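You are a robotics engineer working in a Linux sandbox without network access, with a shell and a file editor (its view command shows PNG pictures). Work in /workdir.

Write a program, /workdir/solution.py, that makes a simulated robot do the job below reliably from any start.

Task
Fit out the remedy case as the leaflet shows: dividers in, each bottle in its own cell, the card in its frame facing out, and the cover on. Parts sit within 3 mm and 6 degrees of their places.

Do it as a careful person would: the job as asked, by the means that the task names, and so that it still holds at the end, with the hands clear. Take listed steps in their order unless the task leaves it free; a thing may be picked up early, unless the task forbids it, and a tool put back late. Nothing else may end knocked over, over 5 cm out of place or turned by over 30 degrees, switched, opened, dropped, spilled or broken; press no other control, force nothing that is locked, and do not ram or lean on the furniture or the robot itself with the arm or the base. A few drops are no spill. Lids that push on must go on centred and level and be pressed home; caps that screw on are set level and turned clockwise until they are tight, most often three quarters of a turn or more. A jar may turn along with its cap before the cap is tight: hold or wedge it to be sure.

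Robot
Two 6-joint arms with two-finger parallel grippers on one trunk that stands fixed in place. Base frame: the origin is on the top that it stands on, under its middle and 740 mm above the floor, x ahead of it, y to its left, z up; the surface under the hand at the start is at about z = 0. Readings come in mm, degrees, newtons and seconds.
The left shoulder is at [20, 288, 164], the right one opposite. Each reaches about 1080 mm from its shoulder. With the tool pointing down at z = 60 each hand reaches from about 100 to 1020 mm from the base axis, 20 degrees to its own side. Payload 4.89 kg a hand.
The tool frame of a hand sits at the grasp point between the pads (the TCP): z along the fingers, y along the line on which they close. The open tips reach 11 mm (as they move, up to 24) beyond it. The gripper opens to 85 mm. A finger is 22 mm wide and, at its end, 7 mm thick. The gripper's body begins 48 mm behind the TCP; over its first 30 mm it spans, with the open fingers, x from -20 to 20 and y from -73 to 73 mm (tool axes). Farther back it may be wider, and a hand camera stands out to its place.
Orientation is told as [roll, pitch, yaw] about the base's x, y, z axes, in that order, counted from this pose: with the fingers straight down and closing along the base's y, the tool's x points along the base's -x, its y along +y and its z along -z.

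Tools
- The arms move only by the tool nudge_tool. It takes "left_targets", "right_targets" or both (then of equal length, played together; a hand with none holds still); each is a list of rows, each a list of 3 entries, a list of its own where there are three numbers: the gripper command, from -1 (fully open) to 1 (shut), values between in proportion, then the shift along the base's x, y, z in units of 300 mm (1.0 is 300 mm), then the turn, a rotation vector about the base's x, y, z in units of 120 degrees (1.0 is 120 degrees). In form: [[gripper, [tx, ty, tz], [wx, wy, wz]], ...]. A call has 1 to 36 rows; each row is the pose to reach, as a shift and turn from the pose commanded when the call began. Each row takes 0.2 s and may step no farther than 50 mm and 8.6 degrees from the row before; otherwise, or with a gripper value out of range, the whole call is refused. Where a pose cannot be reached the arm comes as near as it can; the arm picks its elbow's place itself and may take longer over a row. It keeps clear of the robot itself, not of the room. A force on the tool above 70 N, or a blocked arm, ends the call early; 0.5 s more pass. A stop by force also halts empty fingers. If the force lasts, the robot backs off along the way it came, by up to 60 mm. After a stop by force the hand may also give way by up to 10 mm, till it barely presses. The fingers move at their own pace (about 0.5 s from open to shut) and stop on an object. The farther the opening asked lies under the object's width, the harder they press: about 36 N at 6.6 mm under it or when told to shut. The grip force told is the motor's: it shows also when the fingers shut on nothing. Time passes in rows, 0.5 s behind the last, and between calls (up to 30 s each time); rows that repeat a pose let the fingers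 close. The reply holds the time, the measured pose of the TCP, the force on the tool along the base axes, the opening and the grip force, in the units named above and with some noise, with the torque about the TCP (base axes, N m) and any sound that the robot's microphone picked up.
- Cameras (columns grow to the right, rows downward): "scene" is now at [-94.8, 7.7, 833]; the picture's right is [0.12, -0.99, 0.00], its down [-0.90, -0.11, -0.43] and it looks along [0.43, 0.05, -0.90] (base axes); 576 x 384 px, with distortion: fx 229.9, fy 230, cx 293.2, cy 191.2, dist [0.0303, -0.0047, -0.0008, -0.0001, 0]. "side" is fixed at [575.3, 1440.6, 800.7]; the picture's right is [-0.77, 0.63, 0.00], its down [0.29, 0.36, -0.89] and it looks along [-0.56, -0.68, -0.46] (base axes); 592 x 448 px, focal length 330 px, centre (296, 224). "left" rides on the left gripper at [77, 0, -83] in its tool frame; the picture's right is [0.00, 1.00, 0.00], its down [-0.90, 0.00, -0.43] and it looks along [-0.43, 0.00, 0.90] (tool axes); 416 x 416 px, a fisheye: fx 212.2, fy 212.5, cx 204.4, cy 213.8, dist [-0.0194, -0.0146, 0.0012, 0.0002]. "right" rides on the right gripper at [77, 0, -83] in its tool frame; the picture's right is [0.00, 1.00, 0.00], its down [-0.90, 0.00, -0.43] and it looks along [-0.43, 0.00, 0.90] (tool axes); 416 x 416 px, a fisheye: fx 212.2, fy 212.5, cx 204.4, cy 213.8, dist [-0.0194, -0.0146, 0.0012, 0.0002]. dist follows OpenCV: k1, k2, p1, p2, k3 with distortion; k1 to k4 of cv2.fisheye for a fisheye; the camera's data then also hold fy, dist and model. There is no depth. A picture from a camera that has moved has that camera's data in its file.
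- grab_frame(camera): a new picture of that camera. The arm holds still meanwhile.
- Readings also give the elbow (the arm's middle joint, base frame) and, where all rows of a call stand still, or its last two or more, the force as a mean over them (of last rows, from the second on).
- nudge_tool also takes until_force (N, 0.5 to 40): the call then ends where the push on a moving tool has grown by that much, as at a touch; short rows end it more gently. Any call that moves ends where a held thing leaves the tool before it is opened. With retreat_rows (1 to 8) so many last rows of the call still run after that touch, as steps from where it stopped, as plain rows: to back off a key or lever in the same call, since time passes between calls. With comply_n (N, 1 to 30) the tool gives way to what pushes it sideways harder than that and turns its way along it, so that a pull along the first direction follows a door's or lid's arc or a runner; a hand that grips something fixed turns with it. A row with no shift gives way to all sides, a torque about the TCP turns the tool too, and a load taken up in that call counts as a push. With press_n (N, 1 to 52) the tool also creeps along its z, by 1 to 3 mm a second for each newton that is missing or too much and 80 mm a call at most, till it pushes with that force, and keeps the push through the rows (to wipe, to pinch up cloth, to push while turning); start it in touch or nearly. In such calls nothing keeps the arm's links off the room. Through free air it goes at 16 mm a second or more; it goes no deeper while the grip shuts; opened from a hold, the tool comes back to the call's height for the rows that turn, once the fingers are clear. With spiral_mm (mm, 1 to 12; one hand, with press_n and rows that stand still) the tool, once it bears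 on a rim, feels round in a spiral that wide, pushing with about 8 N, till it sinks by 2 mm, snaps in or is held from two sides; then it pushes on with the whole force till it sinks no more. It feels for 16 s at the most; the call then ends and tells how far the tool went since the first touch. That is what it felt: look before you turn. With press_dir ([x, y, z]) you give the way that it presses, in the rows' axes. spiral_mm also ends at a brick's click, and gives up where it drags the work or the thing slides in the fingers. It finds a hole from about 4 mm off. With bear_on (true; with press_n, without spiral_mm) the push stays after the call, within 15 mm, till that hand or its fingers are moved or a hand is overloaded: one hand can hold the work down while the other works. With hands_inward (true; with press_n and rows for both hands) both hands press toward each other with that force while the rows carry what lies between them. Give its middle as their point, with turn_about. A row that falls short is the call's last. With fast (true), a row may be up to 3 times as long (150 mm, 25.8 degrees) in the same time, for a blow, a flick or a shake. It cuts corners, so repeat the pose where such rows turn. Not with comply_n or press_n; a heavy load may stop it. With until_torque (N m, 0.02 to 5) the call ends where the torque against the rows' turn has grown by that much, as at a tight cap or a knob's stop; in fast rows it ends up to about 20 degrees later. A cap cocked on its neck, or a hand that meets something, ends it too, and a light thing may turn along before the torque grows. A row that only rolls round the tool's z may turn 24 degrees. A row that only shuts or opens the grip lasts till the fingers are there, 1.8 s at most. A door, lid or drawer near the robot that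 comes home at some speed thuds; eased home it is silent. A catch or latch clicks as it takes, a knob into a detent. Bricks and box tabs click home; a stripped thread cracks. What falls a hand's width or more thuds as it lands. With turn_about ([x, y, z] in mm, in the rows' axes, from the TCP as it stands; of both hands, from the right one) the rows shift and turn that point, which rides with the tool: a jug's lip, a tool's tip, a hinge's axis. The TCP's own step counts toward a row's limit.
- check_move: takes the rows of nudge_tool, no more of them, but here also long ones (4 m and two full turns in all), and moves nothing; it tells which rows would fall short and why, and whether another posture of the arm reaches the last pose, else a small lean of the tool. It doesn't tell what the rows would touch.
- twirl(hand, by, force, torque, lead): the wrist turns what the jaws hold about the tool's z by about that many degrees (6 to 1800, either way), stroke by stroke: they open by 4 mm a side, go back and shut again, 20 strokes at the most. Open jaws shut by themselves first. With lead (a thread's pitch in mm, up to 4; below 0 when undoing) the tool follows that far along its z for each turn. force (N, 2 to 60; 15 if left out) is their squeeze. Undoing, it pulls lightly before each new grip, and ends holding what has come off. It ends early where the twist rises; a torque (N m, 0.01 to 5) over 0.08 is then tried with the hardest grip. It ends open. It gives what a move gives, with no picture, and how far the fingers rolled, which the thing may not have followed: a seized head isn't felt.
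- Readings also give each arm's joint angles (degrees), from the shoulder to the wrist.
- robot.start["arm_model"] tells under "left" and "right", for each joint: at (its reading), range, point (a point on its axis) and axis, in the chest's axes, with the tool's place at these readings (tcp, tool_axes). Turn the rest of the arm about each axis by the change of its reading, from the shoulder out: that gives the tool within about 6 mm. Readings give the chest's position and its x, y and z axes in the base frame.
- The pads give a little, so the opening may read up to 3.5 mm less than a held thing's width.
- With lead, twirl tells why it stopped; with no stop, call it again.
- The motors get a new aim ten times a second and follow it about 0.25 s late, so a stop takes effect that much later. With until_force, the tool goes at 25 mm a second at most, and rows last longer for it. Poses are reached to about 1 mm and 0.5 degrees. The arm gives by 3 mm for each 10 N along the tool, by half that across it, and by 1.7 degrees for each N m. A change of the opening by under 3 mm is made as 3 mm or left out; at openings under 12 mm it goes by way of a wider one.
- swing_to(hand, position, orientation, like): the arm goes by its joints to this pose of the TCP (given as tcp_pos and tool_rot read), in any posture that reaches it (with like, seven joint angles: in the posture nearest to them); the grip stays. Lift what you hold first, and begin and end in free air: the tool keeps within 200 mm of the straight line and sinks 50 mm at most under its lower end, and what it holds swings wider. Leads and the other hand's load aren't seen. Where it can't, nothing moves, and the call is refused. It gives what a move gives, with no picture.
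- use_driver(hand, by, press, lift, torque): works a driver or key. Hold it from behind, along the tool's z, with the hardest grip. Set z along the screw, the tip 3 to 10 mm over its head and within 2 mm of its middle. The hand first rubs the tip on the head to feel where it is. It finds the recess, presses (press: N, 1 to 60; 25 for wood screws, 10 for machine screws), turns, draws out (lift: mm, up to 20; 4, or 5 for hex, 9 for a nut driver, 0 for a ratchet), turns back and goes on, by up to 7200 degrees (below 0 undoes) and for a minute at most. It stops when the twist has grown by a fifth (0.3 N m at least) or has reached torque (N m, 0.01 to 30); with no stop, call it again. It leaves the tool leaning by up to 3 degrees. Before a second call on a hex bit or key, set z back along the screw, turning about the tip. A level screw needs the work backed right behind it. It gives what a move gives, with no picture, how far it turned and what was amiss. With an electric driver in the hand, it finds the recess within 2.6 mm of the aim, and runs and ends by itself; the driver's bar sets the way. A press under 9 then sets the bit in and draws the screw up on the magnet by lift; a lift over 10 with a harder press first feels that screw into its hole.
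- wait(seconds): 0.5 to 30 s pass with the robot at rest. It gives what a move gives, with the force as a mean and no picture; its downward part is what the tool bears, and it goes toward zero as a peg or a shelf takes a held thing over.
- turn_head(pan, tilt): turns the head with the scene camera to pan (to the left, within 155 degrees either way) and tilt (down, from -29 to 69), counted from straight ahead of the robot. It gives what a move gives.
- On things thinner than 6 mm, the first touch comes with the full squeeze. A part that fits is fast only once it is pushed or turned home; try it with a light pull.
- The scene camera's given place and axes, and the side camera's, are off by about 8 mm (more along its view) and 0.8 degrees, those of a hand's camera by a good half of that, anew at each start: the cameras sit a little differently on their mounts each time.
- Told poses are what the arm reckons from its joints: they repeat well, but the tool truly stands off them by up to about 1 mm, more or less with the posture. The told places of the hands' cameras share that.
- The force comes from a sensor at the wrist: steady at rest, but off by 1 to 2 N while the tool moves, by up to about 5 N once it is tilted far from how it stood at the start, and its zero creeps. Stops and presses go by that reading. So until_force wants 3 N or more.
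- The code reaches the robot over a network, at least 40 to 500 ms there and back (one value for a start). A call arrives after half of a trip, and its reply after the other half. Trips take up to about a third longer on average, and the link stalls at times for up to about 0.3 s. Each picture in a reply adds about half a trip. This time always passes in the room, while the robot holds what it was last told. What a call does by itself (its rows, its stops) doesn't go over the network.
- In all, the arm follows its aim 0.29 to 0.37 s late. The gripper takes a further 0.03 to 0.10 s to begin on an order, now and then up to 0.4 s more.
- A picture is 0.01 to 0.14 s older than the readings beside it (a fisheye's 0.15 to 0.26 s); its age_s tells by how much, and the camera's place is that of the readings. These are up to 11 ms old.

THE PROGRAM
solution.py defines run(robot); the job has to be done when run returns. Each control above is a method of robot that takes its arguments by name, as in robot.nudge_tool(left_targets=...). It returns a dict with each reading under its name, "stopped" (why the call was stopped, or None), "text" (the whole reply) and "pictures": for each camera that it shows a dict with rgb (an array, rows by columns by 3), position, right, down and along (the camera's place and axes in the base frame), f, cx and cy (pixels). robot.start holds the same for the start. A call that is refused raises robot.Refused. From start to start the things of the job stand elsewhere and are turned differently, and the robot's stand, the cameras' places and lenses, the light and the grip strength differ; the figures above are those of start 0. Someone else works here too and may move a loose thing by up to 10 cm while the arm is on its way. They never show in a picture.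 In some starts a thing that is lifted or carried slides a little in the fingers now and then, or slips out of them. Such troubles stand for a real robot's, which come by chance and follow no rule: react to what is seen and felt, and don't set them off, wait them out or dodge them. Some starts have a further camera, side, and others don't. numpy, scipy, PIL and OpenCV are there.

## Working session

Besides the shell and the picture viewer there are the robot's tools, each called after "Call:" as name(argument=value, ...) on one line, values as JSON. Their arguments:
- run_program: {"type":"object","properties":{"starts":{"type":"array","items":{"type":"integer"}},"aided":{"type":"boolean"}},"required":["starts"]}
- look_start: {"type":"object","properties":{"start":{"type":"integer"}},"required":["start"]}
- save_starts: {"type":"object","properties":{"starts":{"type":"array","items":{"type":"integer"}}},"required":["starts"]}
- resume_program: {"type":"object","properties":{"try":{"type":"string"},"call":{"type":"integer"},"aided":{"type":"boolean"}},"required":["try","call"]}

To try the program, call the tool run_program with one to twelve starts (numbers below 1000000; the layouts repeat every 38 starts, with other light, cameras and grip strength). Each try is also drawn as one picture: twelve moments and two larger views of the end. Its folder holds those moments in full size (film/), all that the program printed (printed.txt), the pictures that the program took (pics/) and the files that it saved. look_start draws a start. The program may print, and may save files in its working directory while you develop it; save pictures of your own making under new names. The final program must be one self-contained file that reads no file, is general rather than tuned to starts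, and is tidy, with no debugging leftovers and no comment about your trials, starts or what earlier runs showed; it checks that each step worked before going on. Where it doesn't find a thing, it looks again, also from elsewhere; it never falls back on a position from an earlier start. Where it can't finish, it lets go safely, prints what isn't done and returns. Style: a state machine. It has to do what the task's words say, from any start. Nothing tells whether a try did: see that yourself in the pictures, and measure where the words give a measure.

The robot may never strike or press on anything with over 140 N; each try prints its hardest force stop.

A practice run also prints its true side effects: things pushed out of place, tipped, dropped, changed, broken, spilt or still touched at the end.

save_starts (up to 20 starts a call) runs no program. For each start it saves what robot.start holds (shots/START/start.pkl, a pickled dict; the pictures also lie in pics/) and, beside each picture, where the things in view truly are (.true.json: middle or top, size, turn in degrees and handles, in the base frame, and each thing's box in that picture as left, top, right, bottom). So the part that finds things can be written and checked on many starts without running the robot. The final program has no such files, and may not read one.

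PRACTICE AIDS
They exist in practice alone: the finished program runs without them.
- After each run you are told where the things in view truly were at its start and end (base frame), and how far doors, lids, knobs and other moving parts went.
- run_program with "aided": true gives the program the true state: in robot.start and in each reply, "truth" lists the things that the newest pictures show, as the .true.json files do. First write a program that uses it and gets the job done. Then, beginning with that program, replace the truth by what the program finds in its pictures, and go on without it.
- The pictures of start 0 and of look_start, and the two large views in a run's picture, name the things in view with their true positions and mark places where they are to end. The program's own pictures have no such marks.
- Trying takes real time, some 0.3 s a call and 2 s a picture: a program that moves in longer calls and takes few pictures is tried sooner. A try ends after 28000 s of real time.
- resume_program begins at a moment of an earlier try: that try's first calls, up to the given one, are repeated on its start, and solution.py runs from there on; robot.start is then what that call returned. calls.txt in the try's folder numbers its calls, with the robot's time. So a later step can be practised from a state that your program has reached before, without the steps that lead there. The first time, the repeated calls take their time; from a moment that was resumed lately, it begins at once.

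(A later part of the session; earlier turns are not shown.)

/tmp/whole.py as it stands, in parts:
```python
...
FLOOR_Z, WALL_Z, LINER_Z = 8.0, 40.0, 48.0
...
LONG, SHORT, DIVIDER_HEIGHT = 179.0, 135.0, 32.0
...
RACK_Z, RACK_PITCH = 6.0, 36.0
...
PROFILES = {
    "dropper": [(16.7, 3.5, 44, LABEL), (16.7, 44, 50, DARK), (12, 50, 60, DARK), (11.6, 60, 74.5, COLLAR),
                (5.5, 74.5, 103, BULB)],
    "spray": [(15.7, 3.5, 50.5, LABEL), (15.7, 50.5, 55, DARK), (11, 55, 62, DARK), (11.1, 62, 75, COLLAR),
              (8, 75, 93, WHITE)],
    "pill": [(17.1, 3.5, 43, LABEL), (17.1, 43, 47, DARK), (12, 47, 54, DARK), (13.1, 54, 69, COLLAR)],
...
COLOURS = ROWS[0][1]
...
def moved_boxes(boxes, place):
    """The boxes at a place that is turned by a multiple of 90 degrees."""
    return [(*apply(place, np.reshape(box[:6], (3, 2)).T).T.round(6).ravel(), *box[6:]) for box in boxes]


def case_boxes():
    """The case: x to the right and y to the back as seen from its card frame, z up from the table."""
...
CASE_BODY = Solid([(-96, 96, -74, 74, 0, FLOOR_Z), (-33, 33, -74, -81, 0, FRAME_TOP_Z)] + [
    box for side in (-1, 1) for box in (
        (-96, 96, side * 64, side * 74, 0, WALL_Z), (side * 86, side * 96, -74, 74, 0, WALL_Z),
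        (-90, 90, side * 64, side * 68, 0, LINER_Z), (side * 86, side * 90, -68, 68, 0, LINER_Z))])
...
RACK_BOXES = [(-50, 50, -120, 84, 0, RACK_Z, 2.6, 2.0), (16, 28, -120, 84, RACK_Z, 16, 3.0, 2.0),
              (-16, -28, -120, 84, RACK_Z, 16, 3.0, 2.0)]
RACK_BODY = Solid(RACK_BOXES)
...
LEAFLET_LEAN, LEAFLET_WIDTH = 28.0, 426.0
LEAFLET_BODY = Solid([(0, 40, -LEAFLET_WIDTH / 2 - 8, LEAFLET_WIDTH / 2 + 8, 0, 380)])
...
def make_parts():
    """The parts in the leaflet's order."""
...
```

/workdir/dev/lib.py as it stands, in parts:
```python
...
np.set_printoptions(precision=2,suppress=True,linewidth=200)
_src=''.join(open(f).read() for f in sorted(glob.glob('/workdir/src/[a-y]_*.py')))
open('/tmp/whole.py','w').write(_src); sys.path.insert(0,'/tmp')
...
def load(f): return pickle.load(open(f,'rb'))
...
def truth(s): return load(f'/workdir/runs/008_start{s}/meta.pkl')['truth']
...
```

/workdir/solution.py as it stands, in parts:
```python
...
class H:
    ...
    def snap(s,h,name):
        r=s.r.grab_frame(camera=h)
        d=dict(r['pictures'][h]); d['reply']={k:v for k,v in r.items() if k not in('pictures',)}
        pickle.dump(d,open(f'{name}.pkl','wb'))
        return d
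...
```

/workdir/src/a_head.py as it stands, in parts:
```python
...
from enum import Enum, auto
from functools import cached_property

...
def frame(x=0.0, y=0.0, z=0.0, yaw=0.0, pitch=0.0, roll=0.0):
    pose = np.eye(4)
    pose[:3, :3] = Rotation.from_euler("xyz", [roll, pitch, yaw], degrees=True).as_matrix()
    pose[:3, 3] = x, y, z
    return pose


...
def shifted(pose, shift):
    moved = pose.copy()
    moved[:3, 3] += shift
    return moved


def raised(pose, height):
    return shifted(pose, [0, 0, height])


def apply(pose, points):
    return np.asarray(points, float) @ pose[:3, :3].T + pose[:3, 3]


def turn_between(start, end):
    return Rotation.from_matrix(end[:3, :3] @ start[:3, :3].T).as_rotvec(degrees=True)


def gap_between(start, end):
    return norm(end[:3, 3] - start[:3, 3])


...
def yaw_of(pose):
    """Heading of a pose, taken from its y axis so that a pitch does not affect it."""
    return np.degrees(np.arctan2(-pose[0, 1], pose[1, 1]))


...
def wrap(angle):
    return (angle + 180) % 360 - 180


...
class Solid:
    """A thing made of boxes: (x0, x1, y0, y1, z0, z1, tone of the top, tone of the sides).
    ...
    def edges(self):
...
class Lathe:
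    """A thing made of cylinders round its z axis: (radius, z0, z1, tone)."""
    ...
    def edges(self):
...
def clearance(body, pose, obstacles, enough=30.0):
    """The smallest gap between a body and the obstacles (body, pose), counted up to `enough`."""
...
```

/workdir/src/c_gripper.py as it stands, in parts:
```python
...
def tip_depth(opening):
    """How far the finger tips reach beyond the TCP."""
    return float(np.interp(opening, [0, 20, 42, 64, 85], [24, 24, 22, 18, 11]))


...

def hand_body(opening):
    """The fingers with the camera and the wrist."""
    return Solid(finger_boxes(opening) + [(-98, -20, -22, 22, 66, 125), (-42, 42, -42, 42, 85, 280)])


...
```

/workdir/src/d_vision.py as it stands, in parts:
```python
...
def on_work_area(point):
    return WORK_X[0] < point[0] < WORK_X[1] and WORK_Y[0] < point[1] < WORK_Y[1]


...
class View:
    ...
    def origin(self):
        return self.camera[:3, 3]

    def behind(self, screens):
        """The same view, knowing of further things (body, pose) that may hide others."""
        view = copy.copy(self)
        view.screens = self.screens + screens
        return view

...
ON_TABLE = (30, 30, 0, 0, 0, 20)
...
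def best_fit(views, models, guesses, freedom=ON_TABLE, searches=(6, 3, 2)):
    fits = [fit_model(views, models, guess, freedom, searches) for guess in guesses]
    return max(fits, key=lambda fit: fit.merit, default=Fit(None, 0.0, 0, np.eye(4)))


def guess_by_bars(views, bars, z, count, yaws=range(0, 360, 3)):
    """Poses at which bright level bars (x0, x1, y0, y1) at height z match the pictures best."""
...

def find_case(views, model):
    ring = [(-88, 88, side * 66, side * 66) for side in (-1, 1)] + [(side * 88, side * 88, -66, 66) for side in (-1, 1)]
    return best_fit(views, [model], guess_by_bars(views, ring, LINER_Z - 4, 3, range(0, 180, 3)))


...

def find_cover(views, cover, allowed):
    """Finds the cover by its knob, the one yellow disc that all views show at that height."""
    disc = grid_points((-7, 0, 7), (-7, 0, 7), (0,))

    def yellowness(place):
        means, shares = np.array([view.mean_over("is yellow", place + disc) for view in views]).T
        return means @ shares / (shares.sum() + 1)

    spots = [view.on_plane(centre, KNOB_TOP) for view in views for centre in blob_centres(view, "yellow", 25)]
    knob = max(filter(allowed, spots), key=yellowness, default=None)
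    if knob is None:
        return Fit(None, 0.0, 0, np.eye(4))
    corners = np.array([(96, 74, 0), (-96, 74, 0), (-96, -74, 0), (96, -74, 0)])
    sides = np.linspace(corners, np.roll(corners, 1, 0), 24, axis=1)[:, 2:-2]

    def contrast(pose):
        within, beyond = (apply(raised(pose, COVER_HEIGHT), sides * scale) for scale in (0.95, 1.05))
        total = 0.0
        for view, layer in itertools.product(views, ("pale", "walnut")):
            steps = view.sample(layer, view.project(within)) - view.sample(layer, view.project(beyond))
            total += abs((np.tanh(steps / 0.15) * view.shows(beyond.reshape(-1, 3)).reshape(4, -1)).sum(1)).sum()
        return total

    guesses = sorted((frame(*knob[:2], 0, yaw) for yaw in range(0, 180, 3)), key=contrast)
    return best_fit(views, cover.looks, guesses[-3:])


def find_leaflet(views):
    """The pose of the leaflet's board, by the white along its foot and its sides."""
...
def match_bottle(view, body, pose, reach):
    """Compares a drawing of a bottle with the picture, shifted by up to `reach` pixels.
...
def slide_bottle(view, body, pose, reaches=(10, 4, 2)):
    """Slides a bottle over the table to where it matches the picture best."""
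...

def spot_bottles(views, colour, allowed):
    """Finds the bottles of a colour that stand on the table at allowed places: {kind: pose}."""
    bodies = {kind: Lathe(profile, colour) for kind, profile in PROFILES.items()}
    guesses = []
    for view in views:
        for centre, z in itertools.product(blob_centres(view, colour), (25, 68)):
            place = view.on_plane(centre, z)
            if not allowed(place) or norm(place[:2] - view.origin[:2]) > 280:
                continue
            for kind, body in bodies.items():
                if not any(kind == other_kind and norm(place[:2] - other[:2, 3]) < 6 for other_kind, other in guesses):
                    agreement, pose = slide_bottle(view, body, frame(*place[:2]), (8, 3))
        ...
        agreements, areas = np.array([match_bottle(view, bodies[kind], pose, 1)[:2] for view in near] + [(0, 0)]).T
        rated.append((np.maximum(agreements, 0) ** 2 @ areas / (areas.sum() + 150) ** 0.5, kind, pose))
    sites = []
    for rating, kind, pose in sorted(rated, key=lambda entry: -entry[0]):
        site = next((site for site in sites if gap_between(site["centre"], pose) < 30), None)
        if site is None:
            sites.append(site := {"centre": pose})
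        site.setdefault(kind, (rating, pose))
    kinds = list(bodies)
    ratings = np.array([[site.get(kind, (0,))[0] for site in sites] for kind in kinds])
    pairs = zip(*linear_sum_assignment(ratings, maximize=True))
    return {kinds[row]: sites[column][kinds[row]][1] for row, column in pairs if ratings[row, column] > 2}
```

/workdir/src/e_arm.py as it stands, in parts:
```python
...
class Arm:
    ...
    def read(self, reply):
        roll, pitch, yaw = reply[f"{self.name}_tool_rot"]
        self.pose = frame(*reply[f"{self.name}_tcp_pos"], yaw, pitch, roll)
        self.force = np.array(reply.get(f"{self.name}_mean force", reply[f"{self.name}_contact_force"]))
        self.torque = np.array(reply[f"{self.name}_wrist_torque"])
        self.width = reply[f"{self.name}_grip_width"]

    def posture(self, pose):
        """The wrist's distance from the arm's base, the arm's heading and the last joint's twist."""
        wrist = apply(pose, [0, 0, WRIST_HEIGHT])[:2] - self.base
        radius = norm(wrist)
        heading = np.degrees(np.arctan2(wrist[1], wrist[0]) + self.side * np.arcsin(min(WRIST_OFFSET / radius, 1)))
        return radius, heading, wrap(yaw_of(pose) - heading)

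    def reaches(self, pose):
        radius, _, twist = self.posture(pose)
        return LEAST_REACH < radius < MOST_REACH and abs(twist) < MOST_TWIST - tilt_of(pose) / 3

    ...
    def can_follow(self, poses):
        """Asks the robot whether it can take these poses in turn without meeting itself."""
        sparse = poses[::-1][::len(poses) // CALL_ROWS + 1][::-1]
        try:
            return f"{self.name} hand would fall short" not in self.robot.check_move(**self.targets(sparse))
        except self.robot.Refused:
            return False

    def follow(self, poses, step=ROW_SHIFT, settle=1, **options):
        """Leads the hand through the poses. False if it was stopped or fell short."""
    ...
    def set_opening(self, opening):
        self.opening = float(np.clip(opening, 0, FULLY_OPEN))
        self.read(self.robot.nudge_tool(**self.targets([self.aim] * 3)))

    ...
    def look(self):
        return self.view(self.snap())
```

```bash
cd /workdir; python3 - <<'EOF'
s=open('src/a_head.py').read()
s=s.replace("from functools import cached_property","from functools import cache, cached_property")
open('src/a_head.py','w').write(s)
s=open('src/c_gripper.py').read()
s=s.replace("def hand_body(opening):","@cache\ndef hand_body(opening):")
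open('src/c_gripper.py','w').write(s)
s=open('src/d_vision.py').read()
s=s.replace('''def spot_bottles(views, colour, allowed):
    """Finds the bottles of a colour that stand on the table at allowed places: {kind: pose}."""
    bodies = {kind: Lathe(profile, colour) for kind, profile in PROFILES.items()}
''','''def spot_bottles(views, colour, kinds, allowed):
    """Finds bottles of a colour that stand on the table at allowed places: {kind: pose}."""
    bodies = {kind: Lathe(PROFILES[kind], colour) for kind in kinds}
''').replace("    kinds = list(bodies)\n","")
open('src/d_vision.py','w').write(s)
EOF
cat > src/f_scene.py <<'EOF'
# ---------------------------------------------------------------- what stands where

ROBOT_BODY = [(Lathe([(48, 0, 135)]), frame()), (Lathe([(26, 0, 760)]), frame(-5, 0, 100, pitch=-7)),
              (Lathe([(80, 0, 240)]), frame(60, 420)), (Lathe([(80, 0, 240)]), frame(60, -420))]


def level(pose, z):
    return frame(*pose[:2, 3], z, yaw_of(pose))


def covers(pose, place, half_x, half_y):
    """Whether a place lies over the rectangle round a pose."""
    return pose is not None and (abs(apply(inv(pose), place)[:2]) < (half_x, half_y)).all()


class Scene:
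    """The poses of all things as last seen; None for those whose place isn't known."""

    def __init__(self):
        self.parts = make_parts()
        self.card, self.cover = self.parts[-2:]
        self.case = self.rack = self.leaflet = None

    def obstacles(self, but=None):
        things = [(CASE_BODY, self.case), (RACK_BODY, self.rack), (LEAFLET_BODY, self.leaflet)]
        things += [(part.body, part.pose) for part in self.parts if part is not but]
        return ROBOT_BODY + [(body, pose) for body, pose in things if pose is not None]

    def screened(self, view, hidden):
        """The view, knowing of the things that may stand in front of the hidden parts."""
        return view.behind([(part.body, part.pose) for part in self.parts if part.pose is not None
                            and part not in hidden and norm(part.pose[:2, 3] - view.origin[:2]) < 330])

    def is_free(self, place):
        """Whether a loose part could stand there on the table."""
        at_leaflet = self.leaflet is not None and covers(frame(*self.leaflet[:3, 3]) @ frame(200), place, 205, LEAFLET_WIDTH / 2)
        return (on_work_area(place) and norm(place[:2]) > 55 and not at_leaflet
                and not covers(self.case, place, 104, 82))

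    def move_case(self, pose):
        if self.case is not None:
            for part in self.parts:
                if part.fitted:
                    part.pose = pose @ inv(self.case) @ part.pose
        self.case = pose

    def fit_case(self, views, guesses, **options):
        dividers = [part for part in self.parts if part.fitted and part.kind == "divider"]
        model = Solid(case_boxes() + [box for part in dividers for box in moved_boxes(part.boxes, part.home)])
        views = [self.screened(view, dividers) for view in views]
        return best_fit(views, [model], guesses, **options)

    def see_case(self, views):
        """Measures the case again, and looks for it if it has been moved."""
        fit = self.fit_case(views, [self.case], searches=(5, 2, 2))
        if fit.quality < 0.6:
            guesses = [guess if abs(wrap(yaw_of(guess) - yaw_of(self.case))) < 90 else guess @ frame(yaw=180)
                       for guess in guess_case(views)]
            fit = self.fit_case(views, guesses)
        if fit.quality >= 0.6:
            self.move_case(fit.pose)
        return fit.quality >= 0.6

    def see_rack(self, views):
        """Measures the rack by the parts that stand in it, and looks for it if it has been moved."""
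        racked = [part for part in self.parts if part.in_rack is not None]
        model = Solid(RACK_BOXES + [box for part in racked for box in moved_boxes(part.boxes, part.in_rack)])
        views = [self.screened(view, racked) for view in views]
        fit = best_fit(views, [model], [self.rack] if self.rack is not None else [])
        if fit.quality < 0.55:
            bars = [(part.body.low.min(), part.body.high[:, 0].max(), *[part.in_rack[1, 3]] * 2) for part in racked]
            guesses = guess_by_bars(views, bars, RACK_Z + DIVIDER_HEIGHT, 6)
            fit = best_fit(views, [model], [guess for guess in guesses if self.is_free(guess[:3, 3])])
        if fit.quality >= 0.55:
            self.rack = fit.pose
            for part in racked:
                part.pose = self.rack @ part.in_rack
        return fit.quality >= 0.55

    def see_cover(self, views):
        views = [self.screened(view, [self.cover]) for view in views]
        fit = find_cover(views, self.cover, self.is_free)
        self.cover.pose = fit.pose if fit.quality > 0.3 else None
        return self.cover.pose is not None

    def see_bottles(self, views):
        """Forgets the loose bottles that have left their places, and looks for all that are missing."""
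        loose = [part for part in self.parts if part.is_bottle and not part.fitted]
        for part, view in itertools.product(loose, views):
            if part.pose is not None and norm(part.pose[:2, 3] - view.origin[:2]) < 200:
                agreement, area, _ = match_bottle(self.screened(view, [part]), part.body, part.pose, 4)
                if area > 150 and agreement < 0.3:
                    part.pose = None
        standing = [part.pose[:2, 3] for part in loose if part.pose is not None]

        def allowed(place):
            return (self.is_free(place) and not covers(self.cover.pose, place, 100, 78)
                    and all(norm(place[:2] - other) > 28 for other in standing))

        for colour in COLOURS:
            missing = [part for part in loose if part.colour == colour and part.pose is None]
            if missing:
                found = spot_bottles(views, colour, [part.kind for part in missing], allowed)
                for part in missing:
                    part.pose = found.get(part.kind)

    def see_bottle(self, view, part):
        """Measures a bottle from close by, making sure of its kind."""
        view = self.screened(view, [part])
        matches = {kind: slide_bottle(view, Lathe(profile, part.colour), part.pose) for kind, profile in PROFILES.items()}
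        kind = max(matches, key=lambda name: matches[name][0])
        agreement, pose = matches[kind]
        if kind != part.kind or agreement < 0.4:
            part.pose = None
        if agreement >= 0.4:
            owner = next(other for other in self.parts if other.kind == kind and other.colour == part.colour)
            if not owner.fitted:
                owner.pose = fit_model([view], owner.looks, pose, (5, 5, 0, 0, 0, 0), (3, 2)).pose
        return part.pose is not None

    def see_part(self, view, part):
        """Measures a part from above before it is taken."""
        if part.is_bottle:
            self.see_bottles([view])
            return part.pose is not None and self.see_bottle(view, part)
        if part is self.cover:
            return self.see_cover([view])
        if part.in_rack is not None and not self.see_rack([view]):
            return False
        fit = fit_model([self.screened(view, [part])], part.looks, part.pose, (3, 1, 0, 0, 0, 1), (3, 2))
        part.pose = fit.pose
        return fit.quality > 0.4


EOF
cat > src/g_job.py <<'EOF'
# ---------------------------------------------------------------- the job

TRAVEL_Z = 130.0                # hand and load stay above this on their way
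HOVER_Z = {"divider": LINER_Z + 6, "card": LINER_Z + 6, "cover": TRAVEL_Z}
FINGER_GAP = {"divider": 17, "card": 16, "cover": 24}
BOTTLE_FINGER_GAP = 16
LEAST_ROOM, AMPLE_ROOM = 2.5, 10.0
MOST_TRIES = 8


class Step(Enum):
    SURVEY = auto()
    CHOOSE = auto()
    APPROACH = auto()
    SEARCH = auto()
    GRASP = auto()
    CARRY = auto()
    INSERT = auto()
    RELEASE = auto()
    CHECK = auto()
    GIVE_UP = auto()
    FINISH = auto()
    DONE = auto()


def hold_on(part, yaw, pitch):
    """The pose of a hand that holds a part, in the part's frame."""
    return frame(0, 0, part.tips_z + 7, yaw, pitch) @ frame(z=tip_depth(part.width) - 7)


def opening_for(part):
    return round(part.width + FINGER_GAP.get(part.kind, BOTTLE_FINGER_GAP))


def at_least(pose, z):
    return raised(pose, max(z - pose[2, 3], 0))


class Job:
    def __init__(self, robot):
        self.arms = [Arm(robot, "left"), Arm(robot, "right")]
        self.scene = Scene()
        self.arm = self.arms[0]     # the arm at work
        self.part = None            # the part that is being fitted
        self.hold = None            # the hand's pose in that part's frame
        self.holding = False
        self.goal = None            # where that part goes, in the case's frame

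    def run(self):
        step = Step.SURVEY
        while step is not Step.DONE:
            step = getattr(self, step.name.lower())()

    # ------------------------------------------------------------ moving about

    def room(self, pose, opening, but=None, enough=AMPLE_ROOM):
        return clearance(hand_body(round(opening)), pose, self.scene.obstacles(but), enough)

    def is_passable(self, arm, pose):
        part = self.part if self.holding and arm is self.arm else None
        if part and clearance(part.body, pose @ inv(self.hold), self.scene.obstacles(part), AMPLE_ROOM) < LEAST_ROOM:
            return False
        return arm.posture(pose)[0] > LEAST_REACH - 4 and self.room(pose, arm.width, part) >= LEAST_ROOM

    def lead(self, arm, goal, beyond=()):
        """Leads a hand over everything to a pose, if it can go on from there to the poses beyond."""
        height = TRAVEL_Z + (self.hold[2, 3] if self.holding and arm is self.arm else 24)
        is_near = gap_between(arm.aim, goal) < 12 and norm(turn_between(arm.aim, goal)) < 8
        start, end = (arm.aim, goal) if is_near else (at_least(arm.aim, height), at_least(goal, height))
        for bulge in (0, 60, -60, 130):
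            way = arm.arc(start, end, bulge)
            if all(self.is_passable(arm, pose) for pose in way[:-1]) and arm.can_follow([start, *way, goal, *beyond]):
                return arm.follow([start, *way, goal])
            if len(way) == 1:
                break
        return False

    def park(self, arm):
        arm.parked = arm.parked or self.lead(arm, arm.park_pose)

    def travel(self, arm, goal, beyond=()):
        self.park(next(other for other in self.arms if other is not arm))
        self.arm = arm
        return self.lead(arm, goal, beyond)

    def snaps_from(self, arm, poses):
        return [arm.snap() for pose in poses if arm.reaches(pose) and self.travel(arm, pose)]

    # ------------------------------------------------------------ getting to know the table

    def overview(self, arm, shift=0):
        near, far = (330, 110) if arm.side > 0 else (-280, -80)
        return self.snaps_from(arm, [frame(330, near + shift, 330, pitch=10), frame(470, near + shift, 300),
                                     frame(470, far + shift, 300), frame(330, far + shift, 330, pitch=10)])

    def calibrate(self, arm):
        """Learns how a camera sits on its hand from three sides of the case."""
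        centre = self.scene.case[:2, 3]
        heading = arm.posture(frame(*centre))[1]
        shots = self.snaps_from(arm, [frame(*centre, z, heading + turn) @ frame(60)
                                      for turn, z in ((-100, 155), (0, 230), (100, 155))])
        if len(shots) < 2:
            return False
        views = [arm.view(shot) for shot in shots]
        fit = fit_model(views, [Solid(case_boxes())], self.scene.case, ON_TABLE, (10, 6, 3, 2, 2), (5, 5, 5, 1, 1, 1))
        if fit.quality < 0.8:
            self.scene.case = self.scene.fit_case(views, guess_case(views)).pose
            return False
        arm.mount = arm.mount @ fit.mount
        sides = [fit.pose, fit.pose @ frame(yaw=180)]
        self.scene.case = self.scene.fit_case([arm.view(shot) for shot in shots], sides, searches=(2,)).pose
        return True

    def survey(self):
        scene, shots = self.scene, []
        for arm in self.arms:
            own = self.overview(arm)
            arm.table_colour = np.median([picture["rgb"][40:220, 90:326] for picture, *_ in own], (0, 1, 2))
            shots += [(arm, shot) for shot in own]
        views = [arm.view(shot) for arm, shot in shots]
        scene.leaflet = find_leaflet(views)
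        scene.case = scene.fit_case(views, guess_case(views)).pose
        if scene.case is None or not all(any(self.calibrate(arm) for _ in range(3)) for arm in self.arms[::-1]):
            return Step.GIVE_UP
        views = [arm.view(shot) for arm, shot in shots]
        scene.see_cover(views)
        scene.see_rack(views)
        scene.see_bottles(views)
        return Step.CHOOSE

    def search(self):
        """Looks over the whole table again, each time from other places."""
        scene, shift = self.scene, (0, 50, -50)[self.part.tries % 3]
        views = [arm.view(shot) for arm in self.arms for shot in self.overview(arm, shift)]
        scene.see_case(views)
        if self.part.is_bottle:
            scene.see_bottles(views)
        elif self.part is scene.cover:
            scene.see_cover(views)
        elif self.part.in_rack is not None:
            scene.see_rack(views)
        return Step.CHOOSE

    # ------------------------------------------------------------ taking a part

    def choose(self):
        self.part = next((part for part in self.scene.parts if not part.fitted), None)
        if self.part is None:
            return Step.FINISH
        self.part.tries += 1
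        if self.part.tries > MOST_TRIES:
            return Step.GIVE_UP
        return Step.SEARCH if self.part.pose is None else Step.APPROACH

    def goals(self, arm, hold):
        """The part's possible poses in the case's frame, the best for this arm and hold first."""
        part, rated = self.part, []
        for yaw in part.home_yaws:
            goal = part.home @ frame(yaw=yaw)
            hand = self.scene.case @ goal @ hold
            if arm.reaches(hand):
                room = self.room(raised(hand, 15 if part is self.scene.card else 0), opening_for(part), part)
                if room >= LEAST_ROOM:
                    rated.append((norm(turn_between(arm.aim, hand)) / 200 + abs(arm.posture(hand)[2]) / 100 - room, goal))
        return [goal for _, goal in sorted(rated, key=lambda entry: entry[0])]

    def grips(self):
        """The arms and holds by which the part can be taken and put in its place, the best first."""
        part = self.part
        for pitches in ((0,), (15, -15, 30, -30)) if part.is_bottle else ((0,),):
            rated = []
            for yaw, pitch in itertools.product(part.grip_yaws, pitches):
                hold = hold_on(part, yaw, pitch)
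                hand = part.pose @ hold
                arms = [arm for arm in self.arms if arm.reaches(hand)]
                room = self.room(hand, opening_for(part), part) if arms else 0
                if room >= LEAST_ROOM:
                    rated += [(abs(arm.posture(hand)[2]) / 60 + abs(pitch) / 10 + 2 * (arm is not self.arm) - room
                               + max(arm.posture(hand)[0] - 750, 0) / 30, arm, hold) for arm in arms]
            for _, arm, hold in sorted(rated, key=lambda entry: entry[0]):
                if self.goals(arm, hold):
                    yield arm, hold

    def approach(self):
        part = self.part
        for arm, hold in itertools.islice(self.grips(), 40):
            hand = part.pose @ hold
            if self.travel(arm, at_least(hand, TRAVEL_Z + 30), [hand]):
                break
        else:
            return Step.SEARCH
        arm.set_opening(opening_for(part))
        expected = part.pose
        if not self.scene.see_part(arm.look(), part):
            return Step.SEARCH
        self.hold = hold
        if part is self.scene.cover and abs(wrap(yaw_of(part.pose) - yaw_of(expected))) > 90:
            part.pose = part.pose @ frame(yaw=180)
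        if part.is_bottle:
            part.pose, self.hold = part.pose @ frame(yaw=yaw_of(hand) - yaw_of(part.pose)), frame(yaw=-yaw_of(hold)) @ hold
        if gap_between(expected, part.pose) > 10 or self.room(part.pose @ self.hold, arm.opening, part) < LEAST_ROOM - 1:
            return Step.CHOOSE
        return Step.GRASP

    def rise(self):
        self.arm.follow([at_least(self.arm.aim, TRAVEL_Z + 30)])

    def is_held(self):
        return abs(self.arm.width - self.part.width + 0.5) < (1.2 if self.part.width < 6 else 4)

    def grasp(self):
        arm, part = self.arm, self.part
        hand = part.pose @ self.hold
        if arm.follow([raised(hand, arm.aim[2, 3] - hand[2, 3])], settle=0) and arm.follow([hand], step=5, until_force=6):
            arm.set_opening(0)
            if self.is_held():
                self.holding, part.in_rack = True, None
                self.hold = inv(part.pose) @ shifted(hand, [0, 0, arm.pose[2, 3] - hand[2, 3]])
                self.see_hold(arm.look())
                return Step.CARRY
            arm.set_opening(opening_for(part))
        self.rise()
        return Step.CHOOSE

    # ------------------------------------------------------------ putting it in

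    def see_hold(self, view):
        """Measures how the part sits in the fingers."""
        part, hand = self.part, self.arm.pose
        freedom = (3, 3, 0, 0, 0, 2) if part is self.scene.cover else (3, 0.3, 2, 0.3, 3, 0 if part.is_bottle else 0.3)
        fit = fit_model([view], part.looks, hand @ inv(self.hold), freedom, (5, 3, 2))
        if fit.quality > 0.3:
            self.hold = inv(fit.pose) @ hand
        part.pose = hand @ inv(self.hold)
        return fit.quality > 0.3

    def hand_at(self, z):
        """The hand's pose that has the part over its place, with its foot at height z."""
        return self.scene.case @ raised(self.goal, z - self.goal[2, 3]) @ self.hold

    def lose_part(self):
        self.holding, self.part.pose = False, None
        self.arm.set_opening(opening_for(self.part))
        self.rise()
        return Step.CHOOSE

    def carry(self):
        arm, part, scene = self.arm, self.part, self.scene
        height = HOVER_Z.get(part.kind, TRAVEL_Z - 10)
        if not arm.follow([raised(arm.aim, 40)], step=15, settle=0) or not self.is_held():
            return self.lose_part()
        for _ in range(4):
            for self.goal in self.goals(arm, self.hold):
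                aside = frame(120 if part is scene.cover else 0)
                if self.travel(arm, self.hand_at(height) @ aside, [self.hand_at(self.goal[2, 3])]) or not self.is_held():
                    break
            else:
                return Step.GIVE_UP
            if not self.is_held():
                return self.lose_part()
            view, planned = arm.look(), self.hand_at(height)
            self.see_hold(view)
            if scene.see_case([view]) and gap_between(planned, self.hand_at(height)) < 4:
                return Step.INSERT
        return Step.GIVE_UP

    def lower_to(self, z, step, force):
        """Lowers the part until it meets something; gives the height of its foot."""
        self.arm.follow([self.hand_at(z)], step=step, until_force=force)
        return (self.arm.pose @ inv(self.hold))[2, 3]

    def insert(self):
        arm, part = self.arm, self.part
        floor = self.goal[2, 3]
        arm.follow([self.hand_at(HOVER_Z.get(part.kind, TRAVEL_Z - 10))])
        if part.is_bottle:
            seated = self.lower_to(floor + 5, 5, 6) < floor + 6.5 and self.lower_to(floor - 3, 1, 3) < floor + 2.5
        elif part.kind == "divider":
            seated = self.seat_divider()
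        elif part.kind == "card":
            seated = self.lower_to(LINER_Z + 1.5 - part.tips_z, 1, 3) < LINER_Z + 3 - part.tips_z
        else:
            seated = self.lower_to(LINER_Z + 3, 5, 6) < LINER_Z + 5 and self.lower_to(floor - 3, 1, 8) < floor + 2.5
        if not self.is_held():
            return self.lose_part()
        if seated:
            return Step.RELEASE
        part.tries += 1
        return Step.CARRY if part.tries <= MOST_TRIES else Step.GIVE_UP

    def seat_divider(self):
        arm = self.arm
        for _ in range(6):
            z = self.lower_to(WALL_Z - 3, 1, 6)
            if z < WALL_Z - 1.5:
                return self.lower_to(FLOOR_Z + 3, 2.5, 12) < FLOOR_Z + 4.5 and self.lower_to(FLOOR_Z - 4, 1, 8) < FLOOR_Z + 2
            along = (arm.pose @ inv(self.hold))[:3, 0]
            blocked_end = np.sign(np.cross(along, [0, 0, 1]) @ arm.torque)
            self.hold = frame(-0.6 * blocked_end) @ self.hold
            arm.follow([self.hand_at(z + 4)])
        return False

    def release(self):
        arm, part = self.arm, self.part
        part.pose = arm.pose @ inv(self.hold)
        arm.set_opening(opening_for(part) - 4)
        self.holding = False
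        arm.follow([raised(arm.aim, 25)], step=10, settle=0)
        self.rise()
        return Step.CHECK

    def check(self):
        part, scene = self.part, self.scene
        view = self.arm.look()
        part.pose = scene.case @ self.goal
        if part is not scene.cover:
            scene.see_case([view])
        fit = fit_model([scene.screened(view, [part])], part.looks, scene.case @ self.goal, (3, 3, 0, 0, 0, 0), (3, 2))
        part.pose, part.fitted = fit.pose, True
        return Step.CHOOSE

    # ------------------------------------------------------------ ending

    def give_up(self):
        print("Not done:", ", ".join(part.name for part in self.scene.parts if not part.fitted))
        return Step.FINISH

    def finish(self):
        if not self.holding:
            for arm in self.arms:
                self.park(arm)
        return Step.DONE


def run(robot):
    Job(robot).run()
EOF
python3 - <<'EOF'
s=open('/workdir/src/d_vision.py').read()
a=s.index('def find_case('); b=s.index('def find_cover(')
s=s[:a]+'''def guess_case(views):
    """Poses at which the pale liner of the case may be; they may be off by a half turn."""
    ring = [(-88, 88, side * 66, side * 66) for side in (-1, 1)] + [(side * 88, side * 88, -66, 66) for side in (-1, 1)]
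    return guess_by_bars(views, ring, LINER_Z - 4, 3, range(0, 180, 3))


'''+s[b:]
open('/workdir/src/d_vision.py','w').write(s)
EOF
cat > dev/tail.py <<'EOF'


# ======================================================== development only
import pickle, sys, time, traceback
_LOG = open("log.txt", "w")
_REC = []
def _log(*a):
    _LOG.write(" ".join(str(x) for x in a) + "\n"); _LOG.flush()
def _six(T):
    if T is None: return None
    return np.round(np.r_[T[:3, 3], Rotation.from_matrix(T[:3, :3]).as_euler("xyz", degrees=True)], 1).tolist()
class _Spy:
    def __init__(s, robot):
        s.r, s.start, s.Refused, s.n, s.job, s.truth = robot, robot.start, robot.Refused, 0, None, {}
        _REC.append(("start", {}, {k: v for k, v in robot.start.items() if k != "pictures"}))
    def __getattr__(s, name):
        def call(**kw):
            s.n += 1
            try:
                reply = getattr(s.r, name)(**kw)
            except s.r.Refused as e:
                _log("  #%d %s REFUSED %s" % (s.n, name, e)); _REC.append((name, kw, None)); raise
            lean = {k: v for k, v in reply.items() if k != "pictures"}
            if reply.get("pictures"):
                lean["pictures"] = {c: {k: v for k, v in p.items() if k != "rgb"} for c, p in reply["pictures"].items()}
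                for c, p in reply["pictures"].items():
                    cv2.imwrite("p%04d.png" % s.n, np.ascontiguousarray(p["rgb"][..., ::-1]))
            _REC.append((name, kw, lean))
            h = "left" if "left_targets" in kw else "right"
            if name == "nudge_tool":
                extra = {k: v for k, v in kw.items() if "targets" not in k}
                _log("  #%d %.0fs %s rows %d %s pos %s rot %s F %s T %s w %s %s" % (s.n, reply["time_s"], h[0], len(kw[h + "_targets"]), extra or "", reply[h + "_tcp_pos"], reply[h + "_tool_rot"],
                     reply[h + "_contact_force"], reply[h + "_wrist_torque"], reply[h + "_grip_width"], ("STOP " + reply["stopped"]) if reply["stopped"] else ""),
                     *["%s=%s" % (k, v) for k, v in reply.items() if "sound" in k or "heard" in k or "micro" in k])
            elif name == "check_move":
                if any("short" in k for k in reply): _log("  #%d check fails: %s" % (s.n, reply["text"][:300].replace("\n", " ")))
            else:
                _log("  #%d %s" % (s.n, name))
            if "truth" in reply:
                for i, t in enumerate(reply["truth"]):
                    if "divider" in t["name"]: continue
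                    old = s.truth.get(t["name"])
                    if old and norm(np.subtract(old["centre"], t["centre"])) > 1.8:
                        _log("     TRUTH %s %s yaw %s -> %s yaw %s tilt %s" % (t["name"], old["centre"], old["yaw"], t["centre"], t["yaw"], t["tilt"]))
                    s.truth[t["name"]] = t
            return reply
        return call
_fit_model = fit_model
def fit_model(views, models, pose, *a, **k):
    fit = _fit_model(views, models, pose, *a, **k)
    f = sys._getframe(1)
    while f.f_code.co_name in ("<listcomp>", "best_fit", "fit_case", "<genexpr>"): f = f.f_back
    _log("     fit %s q %.2f n %d at %s moved %s" % (f.f_code.co_name, fit.quality, fit.count, _six(fit.pose), _six(inv(pose) @ fit.pose)))
    return fit
def _trace(name):
    inner = getattr(Job, name)
    def outer(self):
        t = time.process_time()
        _log("%s %s" % (name.upper(), self.part.name if self.part and name != "choose" else ""))
        _STATES.append((self.arm.robot.n, name, pickle.dumps(_state(self))))
        step = inner(self)
        if time.process_time() - t > 6: _log("     cpu %.1f" % (time.process_time() - t))
        if name == "check" and STOP_AFTER and self.part.name == STOP_AFTER: return Step.DONE
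        return step
    setattr(Job, name, outer)
_STATES = []
def _state(job):
    sc = job.scene
    return dict(parts=[{k: v for k, v in vars(p).items() if k not in ("looks", "body", "boxes")} for p in sc.parts],
                scene={k: v for k, v in vars(sc).items() if k not in ("parts", "card", "cover")},
                arms=[{k: v for k, v in vars(a).items() if k != "robot"} for a in job.arms], arm=job.arms.index(job.arm),
                part=sc.parts.index(job.part) if job.part else None,
                job={k: v for k, v in vars(job).items() if k not in ("arms", "arm", "scene", "part")})
def _restore(job, st):
    for p, d in zip(job.scene.parts, st["parts"]): vars(p).update({k: v for k, v in d.items() if k in ("pose", "fitted", "tries", "in_rack") or k not in vars(p)})
    vars(job.scene).update(st["scene"])
    for a, d in zip(job.arms, st["arms"]): vars(a).update(d)
    job.arm = job.arms[st["arm"]]; job.part = job.scene.parts[st["part"]] if st["part"] is not None else None
    vars(job).update(st["job"])
for _s in Step:
    if _s is not Step.DONE: _trace(_s.name.lower())
STOP_AFTER = None
RESUME = None
#OPTIONS
def run(robot):
    t0 = time.time(); job = None
    if RESUME:
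        n, name, blob = RESUME
        robot.start.update({k: v for k, v in RESUME_START.items() if k not in robot.start})
    spy = _Spy(robot)
    try:
        job = Job(spy)
        if RESUME:
            spy.n = n; _restore(job, pickle.loads(blob)); step = Step[name.upper()]
            while step is not Step.DONE: step = getattr(job, step.name.lower())()
        else:
            job.run()
    except Exception:
        _log(traceback.format_exc()); print(traceback.format_exc()[-600:])
    pickle.dump((_REC, _STATES), open("rec.pkl", "wb"))
    print("calls", spy.n, "real %.0f cpu %.0f" % (time.time() - t0, time.process_time()), "tries", "".join(str(min(p.tries, 9)) for p in job.scene.parts))
EOF
cat > dev/build.py <<'EOF'
"""build.py clean | dev [stop=NAME] [resume=RUN:CALL] [code=...]"""
import glob,sys,pickle
src=''.join(open(f).read() for f in sorted(glob.glob('/workdir/src/[a-y]_*.py')))
if sys.argv[1]!='clean':
    opts=''
    for a in sys.argv[2:]:
        k,v=a.split('=',1)
        if k=='stop': opts+=f'STOP_AFTER = {v!r}\n'
        if k=='code': opts+=open(v).read()+'\n'
        if k=='resume':
            run,call=v.split(':'); rec,states=pickle.load(open(f'/workdir/runs/{run}/rec.pkl','rb'))
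            st=[s for s in states if s[0]==int(call)][-1]; print('resume at',st[:2])
            opts+=f'RESUME = {st!r}\nRESUME_START = { {k:v for k,v in rec[0][2].items() if k in ("arm_model","chest position","chest axes")}!r}\n'
    src+=open('/workdir/dev/tail.py').read().replace('#OPTIONS',opts)
open('/workdir/solution.py','w').write(src)
compile(src,'solution.py','exec')
EOF
python3 dev/build.py dev; cd dev; python3 -c "
from lib import *
print(hand_body(40).edges[0].shape)
t=time.time()
sc=Scene(); sc.case=frame(250,40,0,10); sc.rack=frame(330,300); sc.leaflet=frame(560,0,pitch=28)
for p in sc.parts[:-1]: p.pose=sc.case@p.home
for y in range(0,91,15): print(y,clearance(hand_body(39),sc.parts[10].pose@hold_on(sc.parts[10],y,0),sc.obstacles(sc.parts[10]),10),clearance(hand_body(42),sc.parts[14].pose@hold_on(sc.parts[14],y,0),sc.obstacles(sc.parts[14]),10),clearance(hand_body(39),sc.parts[6].pose@hold_on(sc.parts[6],y,0),sc.obstacles(sc.parts[6]),10))
print(time.time()-t)
p=sc.card; print([clearance(hand_body(o),raised(p.pose@hold_on(p,0,0),h),sc.obstacles(p),10) for o in (2,14,18) for h in (15,16,18)])
"
```

```text
(1376, 3)
0 1.4002656182499478 0.3999999999999915 1.9000000000000128
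15 0.027272727272723785 -1.0917383550376396 0.40728074847319284
30 1.5265460647205067 1.2457419856606737 1.9951402617937557
45 6.755805753693294 5.151942222371734 5.938215134612486
60 2.017592861882445 -0.5636363636363626 1.4363636363636374
75 0.40849853356772314 -2.5636363636363626 -0.0636363636363626
90 1.8999999999999488 -1.5999999999999943 1.4000000000000057
0.15627765655517578
[np.float64(2.416609194718891), np.float64(2.973213749463682), np.float64(4.565084884205318), np.float64(1.0), np.float64(2.0), np.float64(4.0), np.float64(1.0), np.float64(2.0), np.float64(4.0)]
```

```bash
cd /workdir; sed -i 's/raised(hand, 15 if part is self.scene.card else 0)/raised(hand, 17 if part is self.scene.card else 0)/' src/g_job.py; python3 dev/build.py dev "stop=green dropper bottle"
```

```text
(no output)
```

Call:
run_program(starts=[0], aided=true)

```text
start 0: the program ran to its end; ended at 74 s after 113 calls; force stops 0; side effects: none; picture: runs/009_start0/film.png
truly, at the start (base frame, mm): walnut remedy case middle [257.0, 46.0, 24.0], turned -86.0 degrees; long divider middle [299.0, 280.0, 22.0], turned -90.0 degrees; long divider middle [335.0, 280.0, 22.0], turned -90.0 degrees; short divider middle [191.0, 279.0, 22.0], turned -90.0 degrees; short divider middle [227.0, 279.0, 22.0], turned -90.0 degrees; short divider middle [263.0, 280.0, 22.0], turned -90.0 degrees; yarrow dropper bottle middle [176.0, -314.0, 52.0], turned 82.0 degrees; arnica dropper bottle middle [269.0, -102.0, 52.0], turned -89.0 degrees; valerian dropper bottle middle [247.0, -320.0, 52.0], turned 103.0 degrees; nettle dropper bottle middle [476.0, -310.0, 52.0], turned 32.0 degrees; sage spray bottle middle [351.0, -317.0, 47.0], turned 90.0 degrees;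 chamomile spray bottle middle [106.0, 67.0, 47.0], turned 80.0 degrees; hawthorn spray bottle middle [109.0, -131.0, 47.0], turned 107.0 degrees; juniper spray bottle middle [392.0, -110.0, 47.0], turned -91.0 degrees; skullcap pill bottle middle [335.0, -108.0, 35.0], turned 81.0 degrees; fennel pill bottle middle [96.0, -238.0, 35.0], turned -179.0 degrees
truly, at the end (base frame, mm): walnut remedy case middle [257.0, 46.0, 24.0], turned -86.0 degrees; long divider middle [299.0, 280.0, 22.0], turned -90.0 degrees; long divider middle [335.0, 280.0, 22.0], turned -90.0 degrees; short divider middle [191.0, 279.0, 22.0], turned -90.0 degrees; short divider middle [227.0, 279.0, 22.0], turned -90.0 degrees; short divider middle [263.0, 280.0, 22.0], turned -90.0 degrees; yarrow dropper bottle middle [226.0, -359.0, 17.0], turned 48.0 degrees; arnica dropper bottle middle [269.0, -102.0, 52.0], turned -89.0 degrees; valerian dropper bottle middle [247.0, -320.0, 52.0], turned 103.0 degrees; nettle dropper bottle middle [476.0, -310.0, 52.0], turned 32.0 degrees; sage spray bottle middle [351.0, -317.0, 47.0], turned 90.0 degrees; chamomile spray bottle middle [106.0, 67.0, 47.0], turned 80.0 degrees; hawthorn spray bottle middle [109.0, -131.0, 47.0], turned 107.0 degrees; juniper spray bottle middle [392.0, -110.0, 47.0], turned -91.0 degrees; skullcap pill bottle middle [335.0, -108.0, 35.0], turned 81.0 degrees; fennel pill bottle middle [96.0, -238.0, 35.0], turned -179.0 degrees
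Not done: long divider 1, long divider 2, short divider 1, short divider 2, short divider 3, red dropper bottle, yellow dropper bottle, blue dropper bottle, green dropper bottle, green spray bottle, yellow spray bottle, red spray bottle, blue spray bottle, blue pill bottle, green pill bottle, yellow pill bottle, red pill bottle, card, cover
calls 113 real 150 cpu 13 tries 0000000000000000000
```

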